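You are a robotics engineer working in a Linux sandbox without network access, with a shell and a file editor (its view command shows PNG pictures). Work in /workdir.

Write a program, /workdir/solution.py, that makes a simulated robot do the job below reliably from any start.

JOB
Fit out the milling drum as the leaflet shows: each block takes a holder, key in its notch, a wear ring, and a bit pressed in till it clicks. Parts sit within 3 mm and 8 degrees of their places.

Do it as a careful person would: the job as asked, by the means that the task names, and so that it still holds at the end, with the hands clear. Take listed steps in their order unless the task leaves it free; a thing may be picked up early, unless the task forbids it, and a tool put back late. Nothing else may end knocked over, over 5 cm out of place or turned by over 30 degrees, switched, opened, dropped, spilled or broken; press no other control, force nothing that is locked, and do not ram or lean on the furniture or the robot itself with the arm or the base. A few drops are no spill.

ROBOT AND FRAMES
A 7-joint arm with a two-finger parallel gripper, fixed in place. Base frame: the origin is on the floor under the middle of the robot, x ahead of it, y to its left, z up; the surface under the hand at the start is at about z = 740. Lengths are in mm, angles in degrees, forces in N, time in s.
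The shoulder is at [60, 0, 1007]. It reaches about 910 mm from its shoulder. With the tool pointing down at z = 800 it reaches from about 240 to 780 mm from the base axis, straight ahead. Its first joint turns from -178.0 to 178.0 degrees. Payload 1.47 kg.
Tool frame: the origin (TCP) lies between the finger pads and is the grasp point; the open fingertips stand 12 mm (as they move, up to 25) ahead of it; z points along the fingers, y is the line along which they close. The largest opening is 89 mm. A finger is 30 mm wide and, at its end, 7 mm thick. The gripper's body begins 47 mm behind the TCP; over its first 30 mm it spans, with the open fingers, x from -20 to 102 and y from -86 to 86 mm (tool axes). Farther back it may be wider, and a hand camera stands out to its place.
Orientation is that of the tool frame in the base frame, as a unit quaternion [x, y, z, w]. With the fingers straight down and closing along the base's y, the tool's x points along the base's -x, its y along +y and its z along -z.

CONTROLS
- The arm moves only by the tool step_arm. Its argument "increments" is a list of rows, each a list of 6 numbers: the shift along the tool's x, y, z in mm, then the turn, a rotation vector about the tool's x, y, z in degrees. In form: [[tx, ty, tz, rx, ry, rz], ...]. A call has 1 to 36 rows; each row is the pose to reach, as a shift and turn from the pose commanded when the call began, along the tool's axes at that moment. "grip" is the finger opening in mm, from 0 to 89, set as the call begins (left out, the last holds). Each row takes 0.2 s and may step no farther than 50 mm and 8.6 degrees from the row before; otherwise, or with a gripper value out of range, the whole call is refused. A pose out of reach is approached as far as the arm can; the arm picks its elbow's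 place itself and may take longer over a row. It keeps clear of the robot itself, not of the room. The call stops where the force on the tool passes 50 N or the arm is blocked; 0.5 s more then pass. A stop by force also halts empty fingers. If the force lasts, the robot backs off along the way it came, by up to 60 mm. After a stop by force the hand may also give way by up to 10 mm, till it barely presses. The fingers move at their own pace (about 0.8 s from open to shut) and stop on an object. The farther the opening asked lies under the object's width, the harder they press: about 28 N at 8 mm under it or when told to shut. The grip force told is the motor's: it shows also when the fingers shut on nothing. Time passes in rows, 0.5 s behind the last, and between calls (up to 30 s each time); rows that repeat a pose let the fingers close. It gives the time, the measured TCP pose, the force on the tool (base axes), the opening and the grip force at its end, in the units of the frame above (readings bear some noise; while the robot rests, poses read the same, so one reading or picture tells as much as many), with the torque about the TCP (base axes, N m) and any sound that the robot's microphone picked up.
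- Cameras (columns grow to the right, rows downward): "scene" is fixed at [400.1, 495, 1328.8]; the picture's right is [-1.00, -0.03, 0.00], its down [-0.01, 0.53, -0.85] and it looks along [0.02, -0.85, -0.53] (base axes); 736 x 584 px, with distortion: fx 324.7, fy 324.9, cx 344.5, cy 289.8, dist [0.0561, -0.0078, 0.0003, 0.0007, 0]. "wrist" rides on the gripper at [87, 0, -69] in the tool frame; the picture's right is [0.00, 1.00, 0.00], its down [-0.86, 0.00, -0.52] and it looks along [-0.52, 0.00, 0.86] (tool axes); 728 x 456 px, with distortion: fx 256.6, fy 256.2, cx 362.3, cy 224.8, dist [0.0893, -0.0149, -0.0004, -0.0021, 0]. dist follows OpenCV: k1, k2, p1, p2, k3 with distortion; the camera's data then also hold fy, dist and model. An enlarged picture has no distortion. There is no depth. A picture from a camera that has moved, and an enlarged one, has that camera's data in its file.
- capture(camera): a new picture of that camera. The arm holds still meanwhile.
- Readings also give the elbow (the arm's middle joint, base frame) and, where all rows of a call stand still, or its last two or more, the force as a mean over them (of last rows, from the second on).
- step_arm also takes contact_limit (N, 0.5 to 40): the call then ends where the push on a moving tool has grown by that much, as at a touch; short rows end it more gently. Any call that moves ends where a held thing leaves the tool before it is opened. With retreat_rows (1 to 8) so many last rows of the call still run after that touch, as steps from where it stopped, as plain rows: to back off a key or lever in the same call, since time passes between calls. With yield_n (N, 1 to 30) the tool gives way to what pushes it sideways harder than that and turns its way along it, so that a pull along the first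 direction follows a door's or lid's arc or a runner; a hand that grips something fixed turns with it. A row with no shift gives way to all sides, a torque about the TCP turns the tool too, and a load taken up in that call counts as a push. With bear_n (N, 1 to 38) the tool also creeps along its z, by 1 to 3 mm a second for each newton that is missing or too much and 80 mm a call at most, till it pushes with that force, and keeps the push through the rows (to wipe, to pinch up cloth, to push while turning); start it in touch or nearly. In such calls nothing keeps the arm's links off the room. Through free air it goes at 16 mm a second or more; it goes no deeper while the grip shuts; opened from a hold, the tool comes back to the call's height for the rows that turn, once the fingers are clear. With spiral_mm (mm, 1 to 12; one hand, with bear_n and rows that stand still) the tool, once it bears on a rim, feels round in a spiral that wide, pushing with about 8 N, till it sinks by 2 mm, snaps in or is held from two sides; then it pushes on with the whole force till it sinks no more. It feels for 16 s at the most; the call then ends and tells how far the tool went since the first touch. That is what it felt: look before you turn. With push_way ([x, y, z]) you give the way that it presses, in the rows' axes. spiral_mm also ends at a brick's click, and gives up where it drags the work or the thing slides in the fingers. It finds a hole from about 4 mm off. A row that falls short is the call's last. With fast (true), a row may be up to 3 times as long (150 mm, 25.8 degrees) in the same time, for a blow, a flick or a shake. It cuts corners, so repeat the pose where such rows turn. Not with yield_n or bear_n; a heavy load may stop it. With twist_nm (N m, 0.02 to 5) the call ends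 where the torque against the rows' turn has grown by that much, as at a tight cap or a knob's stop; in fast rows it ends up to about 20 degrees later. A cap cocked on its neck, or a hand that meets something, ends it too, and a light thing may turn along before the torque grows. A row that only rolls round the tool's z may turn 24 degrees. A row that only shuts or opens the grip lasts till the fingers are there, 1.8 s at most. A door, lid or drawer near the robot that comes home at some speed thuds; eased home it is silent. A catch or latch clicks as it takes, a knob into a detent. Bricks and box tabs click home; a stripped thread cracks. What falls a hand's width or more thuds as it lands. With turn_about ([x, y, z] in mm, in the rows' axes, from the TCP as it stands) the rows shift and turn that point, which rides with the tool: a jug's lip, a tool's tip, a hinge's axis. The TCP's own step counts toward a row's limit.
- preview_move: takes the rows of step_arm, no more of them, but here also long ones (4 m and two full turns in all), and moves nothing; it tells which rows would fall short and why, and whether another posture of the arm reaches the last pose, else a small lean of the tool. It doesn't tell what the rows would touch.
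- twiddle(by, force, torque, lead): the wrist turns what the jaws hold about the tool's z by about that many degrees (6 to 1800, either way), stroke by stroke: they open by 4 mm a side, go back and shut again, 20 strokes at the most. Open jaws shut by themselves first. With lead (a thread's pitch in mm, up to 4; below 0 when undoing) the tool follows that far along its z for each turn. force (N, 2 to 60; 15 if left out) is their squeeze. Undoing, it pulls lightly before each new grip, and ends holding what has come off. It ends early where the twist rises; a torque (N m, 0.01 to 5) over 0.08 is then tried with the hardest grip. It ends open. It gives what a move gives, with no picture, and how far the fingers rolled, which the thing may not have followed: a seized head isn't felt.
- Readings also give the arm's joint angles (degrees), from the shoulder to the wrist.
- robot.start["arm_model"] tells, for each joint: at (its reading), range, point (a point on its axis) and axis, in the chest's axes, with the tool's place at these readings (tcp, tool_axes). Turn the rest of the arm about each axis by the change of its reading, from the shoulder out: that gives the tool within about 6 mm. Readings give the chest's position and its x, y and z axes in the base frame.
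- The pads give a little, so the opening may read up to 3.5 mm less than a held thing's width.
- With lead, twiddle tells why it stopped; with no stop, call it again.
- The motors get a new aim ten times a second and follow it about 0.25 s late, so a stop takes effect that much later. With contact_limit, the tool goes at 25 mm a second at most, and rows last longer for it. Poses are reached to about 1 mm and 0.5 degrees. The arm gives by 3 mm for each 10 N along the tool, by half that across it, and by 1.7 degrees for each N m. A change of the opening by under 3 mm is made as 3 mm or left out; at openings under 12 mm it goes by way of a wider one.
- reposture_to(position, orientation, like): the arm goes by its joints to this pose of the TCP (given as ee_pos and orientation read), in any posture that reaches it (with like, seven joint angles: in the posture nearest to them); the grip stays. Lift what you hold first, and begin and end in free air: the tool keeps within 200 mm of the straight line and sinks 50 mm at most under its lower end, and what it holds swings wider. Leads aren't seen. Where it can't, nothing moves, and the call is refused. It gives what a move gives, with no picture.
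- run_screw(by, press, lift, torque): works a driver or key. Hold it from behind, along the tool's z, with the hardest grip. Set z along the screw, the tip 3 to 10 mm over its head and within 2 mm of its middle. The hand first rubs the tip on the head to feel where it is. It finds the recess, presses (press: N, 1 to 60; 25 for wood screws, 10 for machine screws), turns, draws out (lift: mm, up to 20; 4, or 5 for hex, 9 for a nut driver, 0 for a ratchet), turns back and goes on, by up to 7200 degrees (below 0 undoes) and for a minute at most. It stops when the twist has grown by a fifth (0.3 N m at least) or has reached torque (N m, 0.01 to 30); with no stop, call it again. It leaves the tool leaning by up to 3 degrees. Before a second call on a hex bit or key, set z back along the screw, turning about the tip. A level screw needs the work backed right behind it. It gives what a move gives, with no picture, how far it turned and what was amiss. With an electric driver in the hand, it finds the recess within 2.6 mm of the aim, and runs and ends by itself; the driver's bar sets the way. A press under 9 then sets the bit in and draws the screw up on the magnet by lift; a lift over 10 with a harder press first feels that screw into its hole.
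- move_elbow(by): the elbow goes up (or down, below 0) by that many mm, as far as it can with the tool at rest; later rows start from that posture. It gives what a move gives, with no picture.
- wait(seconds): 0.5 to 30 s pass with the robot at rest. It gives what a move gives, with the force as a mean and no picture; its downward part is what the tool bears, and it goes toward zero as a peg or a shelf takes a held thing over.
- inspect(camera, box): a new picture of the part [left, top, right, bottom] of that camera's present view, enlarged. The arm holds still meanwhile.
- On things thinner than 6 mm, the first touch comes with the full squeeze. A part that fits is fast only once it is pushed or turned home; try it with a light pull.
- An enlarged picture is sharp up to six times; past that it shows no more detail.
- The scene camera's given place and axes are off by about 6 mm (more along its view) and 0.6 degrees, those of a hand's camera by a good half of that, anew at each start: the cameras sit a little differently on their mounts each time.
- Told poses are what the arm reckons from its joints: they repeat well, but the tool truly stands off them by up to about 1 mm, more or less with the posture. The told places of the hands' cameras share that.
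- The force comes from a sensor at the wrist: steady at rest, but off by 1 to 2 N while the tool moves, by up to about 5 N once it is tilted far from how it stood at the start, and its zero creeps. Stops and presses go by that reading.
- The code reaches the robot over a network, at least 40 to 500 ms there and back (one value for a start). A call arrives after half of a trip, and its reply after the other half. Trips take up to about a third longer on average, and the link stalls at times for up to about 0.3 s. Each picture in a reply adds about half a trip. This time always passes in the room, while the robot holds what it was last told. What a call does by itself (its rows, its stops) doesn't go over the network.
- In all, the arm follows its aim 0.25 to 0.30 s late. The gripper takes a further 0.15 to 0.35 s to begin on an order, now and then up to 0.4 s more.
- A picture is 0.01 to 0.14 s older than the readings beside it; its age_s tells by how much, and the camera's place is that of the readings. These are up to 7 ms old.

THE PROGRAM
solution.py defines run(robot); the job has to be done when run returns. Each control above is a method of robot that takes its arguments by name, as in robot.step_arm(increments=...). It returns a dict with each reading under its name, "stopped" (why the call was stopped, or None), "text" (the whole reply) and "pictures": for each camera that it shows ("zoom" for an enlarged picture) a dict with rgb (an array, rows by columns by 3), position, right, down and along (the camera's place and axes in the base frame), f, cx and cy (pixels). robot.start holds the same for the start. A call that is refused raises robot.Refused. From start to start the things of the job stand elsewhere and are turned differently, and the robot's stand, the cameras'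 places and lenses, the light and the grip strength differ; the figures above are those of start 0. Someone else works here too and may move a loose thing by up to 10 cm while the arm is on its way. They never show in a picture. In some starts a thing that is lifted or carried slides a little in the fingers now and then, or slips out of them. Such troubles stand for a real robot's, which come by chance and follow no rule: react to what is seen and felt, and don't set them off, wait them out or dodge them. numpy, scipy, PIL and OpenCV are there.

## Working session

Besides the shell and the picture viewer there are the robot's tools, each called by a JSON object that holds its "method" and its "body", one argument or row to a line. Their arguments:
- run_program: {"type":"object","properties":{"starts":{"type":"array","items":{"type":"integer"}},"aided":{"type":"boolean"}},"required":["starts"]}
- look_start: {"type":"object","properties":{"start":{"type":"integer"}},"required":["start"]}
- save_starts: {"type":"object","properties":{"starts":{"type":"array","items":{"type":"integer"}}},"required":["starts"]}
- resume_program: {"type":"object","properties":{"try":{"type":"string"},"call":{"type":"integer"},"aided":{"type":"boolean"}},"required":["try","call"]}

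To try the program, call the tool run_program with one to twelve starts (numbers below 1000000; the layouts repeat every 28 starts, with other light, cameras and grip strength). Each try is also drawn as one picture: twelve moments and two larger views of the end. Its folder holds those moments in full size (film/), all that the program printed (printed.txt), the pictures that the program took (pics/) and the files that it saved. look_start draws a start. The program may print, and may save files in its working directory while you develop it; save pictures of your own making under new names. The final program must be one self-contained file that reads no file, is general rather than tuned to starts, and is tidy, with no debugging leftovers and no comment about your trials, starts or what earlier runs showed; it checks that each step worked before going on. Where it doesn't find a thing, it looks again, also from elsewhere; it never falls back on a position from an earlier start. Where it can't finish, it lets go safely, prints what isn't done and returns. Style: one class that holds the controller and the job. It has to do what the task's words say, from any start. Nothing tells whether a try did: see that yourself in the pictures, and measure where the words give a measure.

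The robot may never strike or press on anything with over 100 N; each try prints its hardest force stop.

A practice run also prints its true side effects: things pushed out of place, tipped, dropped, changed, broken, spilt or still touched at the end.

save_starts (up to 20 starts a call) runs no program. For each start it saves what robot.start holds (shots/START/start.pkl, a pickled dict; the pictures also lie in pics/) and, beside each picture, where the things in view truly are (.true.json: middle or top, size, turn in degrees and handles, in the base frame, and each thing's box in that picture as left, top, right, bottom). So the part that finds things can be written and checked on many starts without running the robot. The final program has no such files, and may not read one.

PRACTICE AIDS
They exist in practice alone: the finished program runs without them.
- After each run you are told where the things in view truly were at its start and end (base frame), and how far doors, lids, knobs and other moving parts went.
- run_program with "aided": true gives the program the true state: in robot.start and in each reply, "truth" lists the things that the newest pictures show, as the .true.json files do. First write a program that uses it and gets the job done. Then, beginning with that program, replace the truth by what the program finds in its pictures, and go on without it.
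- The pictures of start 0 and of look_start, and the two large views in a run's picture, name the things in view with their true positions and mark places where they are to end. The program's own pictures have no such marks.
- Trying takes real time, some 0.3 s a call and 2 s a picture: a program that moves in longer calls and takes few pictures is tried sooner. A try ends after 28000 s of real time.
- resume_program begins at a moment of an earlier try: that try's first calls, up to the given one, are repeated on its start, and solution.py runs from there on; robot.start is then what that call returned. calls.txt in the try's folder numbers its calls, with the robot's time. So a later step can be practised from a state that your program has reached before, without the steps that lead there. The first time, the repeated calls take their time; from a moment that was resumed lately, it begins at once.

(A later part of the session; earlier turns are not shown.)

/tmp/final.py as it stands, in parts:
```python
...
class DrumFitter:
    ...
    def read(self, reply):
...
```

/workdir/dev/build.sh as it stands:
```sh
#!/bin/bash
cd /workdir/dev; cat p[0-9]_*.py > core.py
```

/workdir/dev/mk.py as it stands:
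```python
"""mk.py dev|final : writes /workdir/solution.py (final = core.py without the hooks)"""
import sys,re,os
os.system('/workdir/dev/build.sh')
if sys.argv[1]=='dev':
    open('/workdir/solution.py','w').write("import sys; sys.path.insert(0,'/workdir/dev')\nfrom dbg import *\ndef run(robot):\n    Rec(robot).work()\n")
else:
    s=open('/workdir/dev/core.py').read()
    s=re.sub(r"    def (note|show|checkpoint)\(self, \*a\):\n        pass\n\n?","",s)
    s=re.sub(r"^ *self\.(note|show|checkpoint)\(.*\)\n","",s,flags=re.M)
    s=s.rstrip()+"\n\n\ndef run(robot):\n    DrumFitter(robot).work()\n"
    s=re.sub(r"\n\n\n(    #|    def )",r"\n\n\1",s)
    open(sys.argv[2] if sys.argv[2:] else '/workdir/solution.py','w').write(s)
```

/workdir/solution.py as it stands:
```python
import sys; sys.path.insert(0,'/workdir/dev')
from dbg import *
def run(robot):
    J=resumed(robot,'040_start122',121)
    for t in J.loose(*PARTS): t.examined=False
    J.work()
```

```bash
cd /workdir/dev; cat p5_find.py
```

```text
    # ------------------------------------------------------------ finding the loose things

    @staticmethod
    def outline(kind, eye, keyed=False):
        """A thing's edges in its own frame, as far as it doesn't hide them from this place."""
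        edges = [EDGES[kind]] + [KEY_EDGES] * keyed
        if kind == 'ring':
            edges = [moved(T, EDGES[kind]) for T in (np.eye(4), FLIPPED)
                     if angle(eye - 5 * Z, T[:3, 2]) < 105]
        for piece in PROFILES.get(kind, ()):
            for (r0, z0), (r1, z1) in zip(piece, piece[1:]):
                side = (r0 + (r1 - r0) * (eye[2] - z0) / (z1 - z0)) / (np.hypot(*eye[:2]) + 1e-6)
                if z1 - z0 > 4 and abs(side) < 0.97 and kind != 'ring':
                    edges += [line(r0 * out + Z * z0, r1 * out + Z * z1, int((z1 - z0) / 4) + 1)
                              for out in level(heading(eye) + np.degrees(np.arccos(side)) * np.array([1, -1]))]
        edges = np.vstack(edges)
        rays = edges[:, :3] - eye
        return edges[first_hit(eye, unit(rays), SHAPES[kind] + SHAPES['key'] * keyed, 0.25)
                     > np.linalg.norm(rays, axis=1)]

    def model(self, kind, near, *ignored, keyed=False):
        """The function that gives the visible edges of such a thing, if it lies about there."""
        others = [s for s in self.obstacles(*ignored)
                  if np.linalg.norm(s.middle - near) < s.radius + 200]

        def edges(T, view):
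            found = moved(T, self.outline(kind, apply(inverse(T), view.camera[:3, 3]), keyed))
            return found[self.in_sight(view, found[:, :3], view.hand + others, 1.0)]
        return edges

    def settled(self, kind, T):
        """The pose, raised as far as needed for the thing not to sink into the bench."""
        T = T @ FLIPPED if kind == 'ring' and T[2, 2] < 0 else T
        lowest = min(apply(T, s.corners)[:, 2].min() for s in SHAPES[kind])
        return pose(Z * max(0, self.bench - lowest)) @ T

    def add(self, kind, T, mark=0.0):
        thing = SimpleNamespace(kind=kind, pose=self.settled(kind, T), mark=mark, keyed=False,
                                examined=False, block=None, home=False, clicked=False)
        self.things.append(thing)
        return thing

    def forget(self, *things):
        self.things = [t for t in self.things if not any(t is other for other in things)]

    def loose(self, *kinds):
        return [t for t in self.things if t.kind in kinds and t.block is None]

    def missing(self, kind, least=0.0):
        """How many parts of this kind aren't known, or not borne out by this share of edges."""
        return len(BLOCKS) - len([t for t in self.things if t.kind == kind and t.mark >= least])

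    def is_refuted(self, kind, spot):
        return any(np.linalg.norm(other - spot) < 20 for other in self.refuted[kind])

    def grid(self, pitch, heights):
        """Points over the bench, as an array by height, x and y of the drum's frame."""
        z, x, y = np.meshgrid(heights, np.arange(BENCH_X[0] - 50, BENCH_X[1], pitch),
                              np.arange(*BENCH_Y, pitch), indexing='ij')
        return apply(self.drum, np.stack([x, y, z], -1)).astype(np.float32)

    def rays(self, view, step=4):
        """The directions of every so many pixels of an enlarged picture."""
        rows, columns = np.indices(view.rgb.shape[:2])[:, step // 2::step, step // 2::step] - 0.5
        lens = view.lens
        return unit(np.stack([columns - lens['cx'], rows - lens['cy'], 0 * rows + lens['f']], -1)
                    @ view.camera[:3, :3].T)

    def depth(self, view, solids):
        """For each pixel, the distance of the nearest of these solids, with their rims widened."""
        ways = self.rays(view)
        far = first_hit(view.camera[:3, 3], ways.reshape(-1, 3), solids).reshape(ways.shape[:2])
        far = ndimage.minimum_filter(np.minimum(far, 5000), 2).astype(np.float32)
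        return cv2.resize(far, view.rgb.shape[1::-1], interpolation=cv2.INTER_NEAREST)

    def on_bench(self, view):
        """Which pixels look at the bench top."""
        ways, eye = self.rays(view), view.camera[:3, 3]
        spots = eye + ways * ((self.bench - eye[2]) / np.minimum(ways[..., 2:], -1e-3))
        x, y, _ = np.moveaxis(apply(inverse(self.drum), spots), -1, 0)
        inside = (x > BENCH_X[0] + 4) & (x < BENCH_X[1]) & (y > BENCH_Y[0]) & (y < BENCH_Y[1])
        return cv2.resize(inside.astype(np.uint8), view.rgb.shape[1::-1],
                          interpolation=cv2.INTER_NEAREST) > 0

    def tones(self, view):
        """How much brighter and how much bluer than the bench's wood each pixel is (logarithms)."""
        tone = np.log(cv2.GaussianBlur(view.rgb.astype(np.float32), (0, 0), 1.0) + 6)
        bare = self.on_bench(view) & (self.depth(view, view.hand + self.obstacles()) > 4000)
        warm = bare & (tone[..., 0] - tone[..., 2] > 0.4)
        if warm.mean() > 0.1 or self.wood is None:
            self.wood = np.median(tone[warm if warm.any() else bare], axis=0)
        tone -= self.wood
        return tone[..., 1], tone[..., 2] - tone[..., 0]

    def edge_layer(self, views, plane):
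        """The pictures' edges laid onto a plane's grid and averaged, as doubled-angle vectors."""
        total, count = np.zeros(plane.shape[:2], np.complex64), np.zeros(plane.shape[:2])
        for view in views:
            lab = self.sample(view, cv2.GaussianBlur(view.lab, (0, 0), 0.7), plane)
            slope = np.gradient(lab, axis=0) + 1j * np.gradient(lab, axis=1)
            doubled = (slope ** 2).sum(-1)
            doubled *= 1 / (np.abs(doubled) + 4)
            hidden = self.sample(view, self.depth(view, view.hand + self.obstacles()), plane)
            seen = np.isfinite(doubled) & (
                hidden > np.linalg.norm(plane - view.camera[:3, 3], axis=-1) - 5)
            total[seen] += doubled[seen]
            count += seen
        return total / (count + 0.3) * (count > 1)

    @staticmethod
    def match_edges(layer, edges, pitch=2.0):
        """How well these flat edges match the layer, for each place of their origin."""
        half = int(np.abs(edges[:, :2]).max() / pitch) + 3
        kernel = np.zeros((2 * half + 1,) * 2, np.complex64)
        np.add.at(kernel, tuple((edges[:, :2] / pitch).round().astype(int).T + half),
                  -(edges[:, 3] + 1j * edges[:, 4]) ** 2 / len(edges))
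        return sum(cv2.filter2D(part(layer).astype(np.float32), -1, part(kernel).copy(),
                                borderType=cv2.BORDER_CONSTANT) for part in (np.real, np.imag))

    def nearest_views(self, views, spot, count=4):
        """The pictures that show this spot best."""
        def cost(view):
            at = self.pixels(view.camera, view.lens, spot[None])[0]
            outside = (at < 10).any() or (at > np.array(view.rgb.shape[1::-1]) - 10).any()
            hidden = not self.in_sight(view, spot[None] + 8 * Z, view.hand + placed(self.drum, DRUM))
            return np.linalg.norm(view.camera[:3, 3] - spot) + 1e4 * (outside or hidden)
        return [view for view in sorted(views, key=cost)[:count] if cost(view) < 1e4]

    def find_leaflet(self, views):
        """Finds the leaflet by its white lower edge, on the bench behind the drum's middle."""
        plane = self.grid(5, [2])[0]
        layers = []
        for view in views:
            bright, blue = self.tones(view)
            layers.append(self.sample(view, soft(bright, 0.05, 0.1) * soft(blue, 0.3, 0.1), plane))
        white = (np.nansum(layers, 0) / np.maximum(np.isfinite(layers).sum(0), 1)).astype(np.float32)
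        local = np.stack([*np.mgrid[-260:261:5, -260:261:5], np.zeros((105, 105))], -1)
        best = 0.15, None
        for yaw in range(-40, 41, 2):
            x, y, _ = np.moveaxis(apply(spin(Z, -yaw), local), -1, 0)
            band = (np.abs(x) < 25) & (np.abs(y) < 250)
            template = band * np.where((x > 0) & (np.abs(y) < 210), 1, -1) / (band.sum() * 0.42)
            match = cv2.filter2D(white, -1, template.astype(np.float32), borderType=cv2.BORDER_CONSTANT)
            match[self.inland(plane) < -BENCH_X[0]] = 0
            at = np.unravel_index(match.argmax(), match.shape)
            if match[at] > best[0]:
                best = match[at], frame(plane[at] - 2 * Z, Z, self.drum[:3, :3] @ level(yaw))
        if best[1] is not None:
            self.add('leaflet', self.fit(best[1], self.model('leaflet', best[1][:3, 3]), views,
                                         (10, 7, 4, 3), [0, 0, 1e3, 1e5, 1e5, 0]))

    def find_stand(self, kind, views):
        height = STANDS[kind][1]
        plane = self.grid(2, [height])[0]
        layer = self.edge_layer(views, plane)
        matches = np.array([self.match_edges(layer, moved(spin(Z, yaw), EDGES[kind]))
                            for yaw in range(0, 90, 2)])
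        turn, *at = np.unravel_index(matches.argmax(), matches.shape)
        T = frame(plane[tuple(at)] - Z * height, Z, self.drum[:3, :3] @ level(2 * turn))
        model, views = self.model(kind, T[:3, 3]), self.nearest_views(views, plane[tuple(at)])
        T = self.fit(T, model, views, (4, 3, 2), [0, 0, 1, 1e4, 1e4, 0])
        if self.agreement(T, model, views) > 0.4:
            self.add(kind, T)

    def find_rings(self, views):
        """Finds rings on the bench, on each other, on the stands and on the drum's shell."""
        rims = np.vstack([circle(r, 0, 3 * int(r)) for r, _ in RIMS['ring']])
        patch = np.moveaxis(np.mgrid[-60:61:2, -200:201:2, 10:11][..., 0], 0, -1)
        planes = [*self.grid(2, (10, 20, 46, 50, 30))] + [apply(self.drum @ T, patch) for T in SHELL]
        for plane in planes:
            if self.missing('ring', GOOD) <= 0:
                break
            up = unit(np.cross(plane[1, 0] - plane[0, 0], plane[0, 1] - plane[0, 0]))
            match = self.match_edges(self.edge_layer(views, plane), rims)
            peaks = np.argwhere((match == ndimage.maximum_filter(match, 11)) & (match > 0.14))
            for at in sorted(map(tuple, peaks), key=lambda at: -match[at])[:8]:
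                if self.missing('ring', GOOD) > 0:
                    self.try_part('ring', [frame(plane[at] - 10 * up, up, X)], views)

    def any_ring(self, spot, model, views):
        """The best fit of a ring about this spot, be it flat, leaning or on its rim."""
        turns = np.array([frame(spot, way, (0.3, 0.7, 0.1)) @ pose(-5 * Z)
                          for way in ALL_WAYS if way[2] > -0.1])
        poses = (pose(box(*[np.arange(-15, 16, 5)] * 3))[:, None] @ turns).reshape(-1, 4, 4)
        poses = poses[apply(poses, SURFACE['ring'])[..., 2].min(1) > self.bench - 4]
        marks = 0
        for view in views:
            eye = view.camera[:3, 3]
            slope = np.linalg.norm(np.gradient(view.lab, axis=(0, 1)), axis=(0, 3))
            sharp = cv2.GaussianBlur(np.float32(soft(slope, 3, 1.5)), (0, 0),
                                     1.5 * view.lens['f'] / np.linalg.norm(eye - spot))
            behind = ((eye - spot) * poses[:, :3, 2]).sum(1) < 0
            rims = apply(np.where(behind[:, None, None], poses @ FLIPPED, poses), EDGES['ring'][:, :3])
            marks += np.sqrt(self.sample(view, sharp, rims, 0.0)).mean(1)
        return self.best_fit(poses[np.argsort(-marks)[:40]], model, views, (4, 3, 3, 2, 2, 1.5),
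                             [0, 0, 0, 0, 0, 1])

    def suspect_rings(self, views):
        """Takes a missing ring to be what props up a lying part, or else the steel that nothing
        known explains, till a close look tells."""
        for thing in sorted(self.loose('bit', 'holder'), key=lambda t: -self.middle(t)[2]):
            x, y, z = self.middle(thing)
            spot = np.array([x, y, self.bench + 5])
            propped = (abs(thing.pose[2, 2]) < 0.6
                       and 2.5 < z - self.bench - PROFILES[thing.kind][1][0][0] < 14)
            room = gap(spot + circle(15, 0, 12)[:, :3], self.obstacles(thing)).min()
            if self.missing('ring') and propped and room > 0 and not self.is_refuted('ring', spot):
                self.add('ring', pose(spot - 5 * Z))
        if not self.missing('ring'):
            return
        points = self.grid(4, np.arange(4, 90, 4))
        steel = np.maximum(0, self.evidence(views, points)[..., 2])
        blob = ndimage.gaussian_filter(steel * (gap(points, self.obstacles(), 6) > 3), 2)
        peaks = (blob == ndimage.maximum_filter(blob, 15)) & (blob > 0.2)
        for spot in points[peaks][np.argsort(-blob[peaks])]:
            best = self.nearest_views(views, spot)
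            if self.missing('ring') and best:
                T, mark = self.any_ring(spot, self.model('ring', spot), best)
                self.note('suspect', spot, mark, T)
                if not any(self.is_refuted('ring', p) for p in (spot, apply(T, 5 * Z))):
                    self.add('ring', T)

    def evidence(self, views, points):
        """For each point, how the pictures speak for a holder, a bit's head or steel there (to 1)."""
        pro, con, count = np.zeros((3, *points.shape[:-1], 3), np.float32)
        known = self.obstacles()
        for view in views:
            bright, blue = self.tones(view)
            far = self.depth(view, view.hand + known)
            grey, paint = soft(blue, 0.3, 0.1), soft(blue, 1.05, 0.15)
            dark = soft(bright, -0.85, -0.15)
            like = np.dstack([np.maximum(dark, grey * soft(bright, 0.1, -0.1)) * (1 - paint), paint,
                              np.maximum(dark, grey) * (1 - paint)])
            plain = (far > 4000) & self.on_bench(view)
            telling = np.dstack([np.maximum(plain, 0.3 * dark),
                                 np.maximum(far > 4000, soft(bright, -0.1, 0.15)), plain])
            like, telling, far = (self.sample(view, image.astype(np.float32), points, 0.0)
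                                  for image in (like, like * telling, far))
            seen = (far > np.linalg.norm(points - view.camera[:3, 3], axis=-1))[..., None]
            pro += seen * telling
            con += seen * (1 - like)
            count += seen
        return (pro * (count > 1) - 1.5 * con) / (pro + con + 0.5)

    def find_bodies(self, views):
        """Finds holders and bits where the pictures agree on dark or on blue matter."""
        pitch = 5.0
        points = self.grid(pitch, np.arange(2, 175, pitch))
        score = self.evidence(views, points)
        to_cell = pose(-points[0, 0, 0] @ self.drum[:3, :3]) @ frame(0 * Z, Z, X)
        to_cell[:3, :3] = self.drum[:3, :3].T
        for kind, channel in (('bit', 1), ('holder', 0)):
            blob = ndimage.uniform_filter(score[..., channel], 6 if kind == 'holder' else 5)
            for _ in range(10):
                at = np.unravel_index(blob.argmax(), blob.shape)
                if self.missing(kind, GOOD) <= 0 or blob[at] < 0.05:
                    break
                thing = self.try_part(kind, self.guesses(kind, points[at], score, to_cell, pitch), views)
                blob[np.linalg.norm(points - points[at], axis=-1) < 24] = -1
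                if thing:
                    taken = gap(points, placed(thing.pose, SHAPES[kind]))
                    blob[taken < 14] = -1
                    score[taken < 1] = -1

    def guesses(self, kind, spot, score, to_cell, pitch):
        """The poses about this spot in which such a part best fills the space that speaks for it."""
        if kind == 'holder':
            probes = [(barrel((18, 39), (18, 56), (18, 73))[::3], 0, 1.0),
                      (barrel((10, 4), (10, 18))[::4], 0, 0.6)]
            centre = 56
        else:
            probes = [(barrel((15, 47), (14, 62), (7, 78))[::3], 1, 1.0),
                      (barrel((6, 4), (6, 18), (6, 32))[::4], 2, 0.6)]
            centre = 59
        shifts = box(*[np.arange(-10, 11, 5)] * 2, np.arange(-20, 21, 5))
        found = []
        for way in ALL_WAYS:
            T = frame(spot - centre * way, way, (0.3, 0.7, 0.1))
            marks = -0.05 * np.maximum(0, self.bench - 3 - apply(T, SURFACE[kind])[:, 2].min()
                                       - shifts[:, 2])
            for probe, channel, weight in probes:
                cells = (apply(to_cell, apply(T, probe) + shifts[:, None]) / pitch).reshape(-1, 3)
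                marks += weight * ndimage.map_coordinates(
                    score[..., channel], cells.T[[2, 0, 1]], order=1, mode='nearest'
                ).reshape(len(shifts), -1).mean(1)
            found.append((marks.max(), pose(shifts[marks.argmax()]) @ T))
        starts = []
        for _, T in sorted(found, key=lambda entry: -entry[0]):
            if len(starts) < 7 and all(angle(T[:3, 2], S[:3, 2]) > 22 for S in starts):
                starts.append(T)
        upright = [T for _, T in (found[0], found[-1])]
        return starts + upright

    def second_thoughts(self, kind, T, model, views):
        """The best fit of a part in about this place, be it shifted or turned any way."""
        if kind == 'ring':
            leans = [0 * Z, *18 * level(np.arange(0, 360, 60)), *40 * level(np.arange(0, 360, 45))]
            starts = [T @ pose(Z * z, lean) for z in (-5, 0, 5) for lean in leans]
        else:
            guesses = [*product((T[:3, 2], -T[:3, 2], Z, -Z), 8 * np.array([0 * Z, X, Y, Z, -X, -Y, -Z])),
                       *product(ALL_WAYS, [-3 * Z])]
            starts = [frame(apply(T, Z * MIDDLE[kind]) + shift - MIDDLE[kind] * way, way, (0.3, 0.7, 0.1))
                      for way, shift in guesses]
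        return self.best_fit(starts, model, views, (6, 4, 4, 3, 2, 2), [0, 0, 0, 0, 0, 1])

    def clashes(self, kind, T, *ignored):
        """Whether a part in this pose would stick in the bench or in something else."""
        inside = apply(T, SURFACE[kind] * (0.6, 0.6, 1))
        return np.minimum(gap(inside, self.obstacles(*ignored)), inside[:, 2] - self.bench).min() < -5

    @staticmethod
    def is_open_to(T, views):
        """Whether a picture looks into a ring in this pose; edge on, it is like any straight edge."""
        return any(abs(unit(view.camera[:3, 3] - T[:3, 3]) @ T[:3, 2]) > 0.4 for view in views)

    def try_part(self, kind, starts, views):
        """Fits such a part from these poses, and keeps it if the pictures bear it out."""
        spot = apply(starts[0], Z * MIDDLE[kind])
        views = self.nearest_views(views, spot)
        if len(views) < 2:
            return None
        model = self.model(kind, spot)
        if kind == 'ring':
            T, mark = self.best_fit(starts, model, views, (3, 2.5, 2), [0, 0, 0.2, 1, 1, 1])
        else:
            T, mark = self.best_fit(starts, model, views, (8, 6, 5, 4, 3, 2, 2), [0, 0, 0, 0, 0, 1])
        if 0.22 < mark < GOOD:
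            T, mark = self.second_thoughts(kind, T, model, views)
        spot = apply(T, Z * MIDDLE[kind])
        known = any(np.linalg.norm(self.middle(t) - spot) < 20 for t in self.things if t.kind == kind)
        shown = np.mean([len(model(T, view)) for view in views]) > 22 and (
            kind != 'ring' or self.is_open_to(T, views))
        needed = GOOD if kind == 'ring' or self.is_refuted(kind, spot) else SURE
        if mark > needed and shown and not known and not self.clashes(kind, T):
            self.note('try', kind, mark, spot.round())
            return self.add(kind, T, mark)
        return None

    def find_seated(self, views):
        """Finds missing parts that are in their seats or part of the way in."""
        for (stage, kind), block in product(enumerate(PARTS), range(len(BLOCKS))):
            if self.missing(kind) > 0 and sum(t.block == block for t in self.things) == stage:
                seat = self.seat(kind, block)
                spot = apply(seat, Z * MIDDLE[kind])
                T, mark = self.best_fit(seat @ on_the_way_in(kind), self.model(kind, spot),
                                        self.nearest_views(views, spot), (4, 3, 2, 2), 1.0)
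                self.note('seated', kind, block, mark, inverse(seat) @ T)
                if mark > GOOD and (inverse(seat) @ T)[2, 3] > -3:
                    thing = self.add(kind, T, mark)
                    thing.block, thing.keyed = block, kind == 'holder'

    def find_key(self, thing, views, rolls=np.arange(0, 360, 3)):
        """Turns a holder's frame to where its key shows; returns by how much that place leads."""
        poses = thing.pose @ spin(Z, rolls)
        others = self.obstacles(thing)
        marks = np.zeros(len(rolls))
        for view in views:
            edges, owner = [], []
            for k, T in enumerate(poses):
                eye = apply(inverse(T), view.camera[:3, 3])
                rays = KEY_EDGES[:, :3] - eye
                shown = first_hit(eye, unit(rays), SHAPES['holder'] + SHAPES['key'],
                                  0.25) > np.linalg.norm(rays, axis=1)
                edges.append(moved(T, KEY_EDGES[shown]))
                owner += [k] * shown.sum()
            edges = np.vstack(edges)
            shown = self.in_sight(view, edges[:, :3], view.hand + others, 1.0)
            if shown.any():
                e = self.seek(view, edges[shown], 1.6)
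                np.add.at(marks, np.array(owner)[shown][e.inside],
                          e.clear * np.exp(-0.5 * (e.shift / 0.8) ** 2) - 0.3)
        best = marks.argmax()
        thing.pose = poses[best]
        return marks[best] - marks[np.abs(wrap(rolls - rolls[best])) > 35].max(initial=0)

    def note(self, *a):
        pass

    def find_things(self, views):
        """Adds those things to the known ones that are missing and that the pictures show."""
        if not self.loose('leaflet'):
            self.find_leaflet(views)
        for kind in STANDS:
            if not self.loose(kind):
                self.find_stand(kind, views)
        if self.missing('holder', GOOD) > 0 or self.missing('bit', GOOD) > 0:
            self.find_bodies(views)
        self.find_rings(views)
        for kind in PARTS:
            surplus = max(0, -self.missing(kind))
            self.forget(*sorted(self.loose(kind), key=lambda t: t.mark)[:surplus])
```

```bash
cd /workdir/dev; python3 mk.py final /tmp/final.py; awk 'length>100' /tmp/final.py | wc -l; awk 'length>105' /tmp/final.py | wc -l; wc /tmp/final.py; python3 -m pyflakes /tmp/final.py 2>&1 | head; python3 -m black --version; python3 -m pycodestyle --version
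```

```text
51
8
  2306  15061 123070 /tmp/final.py
python3.13: No module named pyflakes
python3.13: No module named black
python3.13: No module named pycodestyle
```

```bash
cd /workdir/dev; grep -n '.\{101,\}' p[0-9]_*.py | grep -v "self.note(" | cut -c1-200; cat > unused.py <<'E'
import ast,sys,re,collections
src=open(sys.argv[1]).read(); tree=ast.parse(src)
names=collections.Counter(re.findall(r'[A-Za-z_]\w*',src))
for n in ast.walk(tree):
    if isinstance(n,(ast.FunctionDef,ast.ClassDef)) and names[n.name]<2: print('unused def',n.name)
    if isinstance(n,ast.FunctionDef):
        st={x.id for x in ast.walk(n) if isinstance(x,ast.Name) and isinstance(x.ctx,ast.Store)}|{a.arg for a in n.args.args}
        ld={x.id for x in ast.walk(n) if isinstance(x,ast.Name) and isinstance(x.ctx,ast.Load)}
        if st-ld-{'_'}: print(n.name,'unused',st-ld-{'_'})
        if not ast.get_docstring(n): print('   nodoc',n.name,end=';')
for n in tree.body:
    if isinstance(n,ast.Assign):
        for x in ast.walk(n.targets[0]):
            if isinstance(x,ast.Name) and names[x.id]<2: print('unused const',x.id)
for n in ast.walk(tree):
    if isinstance(n,ast.keyword) and n.arg and names[n.arg]<2: print('kw once',n.arg,end=';')
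    if isinstance(n,ast.Attribute) and isinstance(n.ctx,ast.Store) and not any(isinstance(m,ast.Attribute) and m.attr==n.attr and isinstance(m.ctx,ast.Load) for m in ast.walk(tree)): print('attr never read',n.attr)
E
python3 unused.py /tmp/final.py
```

```text
p1_base.py:119:            out[near] = np.minimum(out[near], (planes[:, :3] @ flat[:, near] + planes[:, 3:]).max(0))
p1_base.py:194:STORES = [solid(box((365, 800), (-900, 900), (0, 240))), solid(box((500, 800), (-900, 900), (0, 900)))]
p1_base.py:201:        (27, 25, 27, 60.4, 8), (27, 60.4, 21.5, 67, 3), (21.5, 36, 21.5, 67, 6), (15, 24, 27, 24, 3))]
p1_base.py:294:            # The pads' lowest corners stay just off the bench, so far to one side of the ring's axis.
p1_base.py:326:    return tuple(map(np.vstack, zip(found, (endwise, np.full((2, 24), 83.0), np.full((2, 24), 6.0)))))
p2_arm.py:83:            miss = np.c_[poses[:, :3, 3] - T[:, :3, 3], 4 * turn_of(poses @ inverse(T)), 0.1 * aside]
p2_arm.py:104:        """The easiest joint angles for a stack of poses (or those near `like`), and their strain."""
p3_cam.py:159:        plane = np.stack([*np.meshgrid(axis, axis), np.full((len(axis),) * 2, self.bench + 100)], -1)
p4_move.py:48:                costs[k] += (room[0] - room.min()) / 2 if room.min() > min(room[0], 4) - 2 else np.inf
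p4_move.py:55:        """The lowest clear way to the goal: the way up, the joints to cross over to, the way down."""
p4_move.py:120:        """A picture of this patch of the bench from above it, or as near to that as the arm gets."""
p4_move.py:140:        """Fits the drum's pose in a picture of this spot; returns that picture if it shows there."""
p4_move.py:222:            spots = [(x, way * y, 0) for x, way in ((-70, 1), (170, -1)) for y in range(-460, 461, 230)]
p5_find.py:16:                              for out in level(heading(eye) + np.degrees(np.arccos(side)) * np.array([1, -1]))]
p5_find.py:126:            hidden = not self.in_sight(view, spot[None] + 8 * Z, view.hand + placed(self.drum, DRUM))
p5_find.py:137:        white = (np.nansum(layers, 0) / np.maximum(np.isfinite(layers).sum(0), 1)).astype(np.float32)
p5_find.py:144:            match = cv2.filter2D(white, -1, template.astype(np.float32), borderType=cv2.BORDER_CONSTANT)
p5_find.py:170:        planes = [*self.grid(2, (10, 20, 46, 50, 30))] + [apply(self.drum @ T, patch) for T in SHELL]
p5_find.py:194:            rims = apply(np.where(behind[:, None, None], poses @ FLIPPED, poses), EDGES['ring'][:, :3])
p5_find.py:225:        """For each point, how the pictures speak for a holder, a bit's head or steel there (to 1)."""
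p5_find.py:259:                thing = self.try_part(kind, self.guesses(kind, points[at], score, to_cell, pitch), views)
p5_find.py:267:        """The poses about this spot in which such a part best fills the space that speaks for it."""
p5_find.py:301:            guesses = [*product((T[:3, 2], -T[:3, 2], Z, -Z), 8 * np.array([0 * Z, X, Y, Z, -X, -Y, -Z])),
p5_find.py:303:            starts = [frame(apply(T, Z * MIDDLE[kind]) + shift - MIDDLE[kind] * way, way, (0.3, 0.7, 0.1))
p5_find.py:310:        return np.minimum(gap(inside, self.obstacles(*ignored)), inside[:, 2] - self.bench).min() < -5
p5_find.py:314:        """Whether a picture looks into a ring in this pose; edge on, it is like any straight edge."""
p5_find.py:331:        known = any(np.linalg.norm(self.middle(t) - spot) < 20 for t in self.things if t.kind == kind)
p6_plan.py:35:                    blocked = (fingers < 0.5) | (rest < 2) | (world[..., 2].min(1) < self.bench + 0.9)
p6_plan.py:135:                T = frame(spot, level(bearing), Z) @ spin(Z, -heading(up)) @ pose(-Z * MIDDLE[thing.kind])
p6_plan.py:136:                lowest = apply(T, np.vstack([SURFACE[thing.kind]] + [KEY] * thing.keyed))[:, 2].min()
p6_plan.py:147:                   for spot, spot_cost in self.free_spots(thing) for k in chosen if costs[k] < np.inf
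p6_plan.py:173:        return self.regrip_plan(thing, None, (grip, np.full((1, 1), self.opening), np.zeros((1, 1))))
p6_plan.py:292:                option.cost += min(12 if easier else np.inf, self.picks(thing, pose(shift) @ T)[2].min())
p6_plan.py:329:            plans = [planner(thing) for planner in (self.shove_plan, self.clearing_plan) for thing in parts]
p7_hand.py:11:        T = self.fit(thing.pose, model, views, reaches, stiffness + np.r_[np.zeros(5), not thing.keyed])
p7_hand.py:68:        F, mark = self.best_fit(start @ pose(np.outer((0, -5, 5), Z)), model, [view], reaches, stiffness)
p7_hand.py:72:                          for x, z, pitch in product((-12, -6, 0, 6, 12), (-6, 0, 6, 12, 18), pitches)]
p7_hand.py:73:                F, mark = max((F, mark), self.best_fit(starts, model, [view], (4,) + reaches, stiffness),
p7_hand.py:130:        """Takes the hand to 55 mm short of the plan's grip, and returns that grip's present pose."""
p7_hand.py:161:        thing.in_hand[1, 3] += (inverse(plan.grip) - thing.in_hand)[1] @ (0, 0, MIDDLE[thing.kind], 1)
p7_hand.py:183:        costs = (np.minimum(self.postures(path[-1], self.joints)[1], 6) + np.linalg.norm(shifts, axis=1) / 60
p7_hand.py:201:        bearing, length, rise = box(range(0, 360, 20), range(1, 362, 40), least + np.r_[0, 35, 70]).T
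p7_hand.py:206:        costs = ((1.5 + np.abs(last - first).max(1) / 50) * (self.peril(starts) + self.peril(ends)) / 2
p7_hand.py:218:                over = self.room(self.forward(np.linspace(first[k], last[k], 16))[0], points, solids)
p7_hand.py:278:            self.travel(pose(Z * 30) @ plan.goal @ inverse(thing.in_hand), then=plan.goal @ plan.grip)
p7_hand.py:372:            met = self.follow([self.held_at(seat, end - 4)], 1.2, contact_limit=26, yield_n=2) or met
p7_hand.py:403:                self.follow([pose(axis * (TRAVEL[thing.kind] + 16 - self.short_of(seat))) @ self.tool], 5)
p7_hand.py:440:            if self.read(self.robot.step_arm(increments=[[*step @ self.tool[:3, :3], 0, 0, 0]]))['stopped']:
p7_hand.py:449:        # The stack sags towards the notch: the tip is led a little past upright, and the fingertips'
p7_hand.py:455:        costs = (self.rate(pose(homeward) @ tools, 0, axis, self.obstacles(thing), 25 - homeward @ axis)
p8_job.py:134:                      and not self.done(kind, block) and all(self.done(k, block) for k in PARTS[:stage])]
   nodoc unit;   nodoc spin;   nodoc inverse;   nodoc apply;   nodoc turn_of;   nodoc angle;   nodoc heading;   nodoc wrap;   nodoc box;   nodoc placed;   nodoc circle;   nodoc moved;   nodoc run;   nodoc __init__;   nodoc __init__;   nodoc read;   nodoc set_grip;   nodoc drum_edges;hand_points unused {'self'}
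   nodoc hand_points;aimed unused {'self'}
   nodoc add;   nodoc forget;   nodoc loose;   nodoc is_refuted;rays unused {'self'}
   nodoc find_stand;suspect_rings unused {'mark'}
   nodoc seat;   nodoc middle;   nodoc view_of_held;   nodoc clicked;   nodoc fitted;   nodoc done;   nodoc is_over_open_bench;   nodoc work;   nodoc unpack;   nodoc misses;   nodoc edges;   nodoc cost;   nodoc distance;   nodoc model;   nodoc model;kw once default;kw once maps;kw once borderValue;kw once indexing;kw once initial;kw once spiral_mm;kw once repeat;kw once mode;
```

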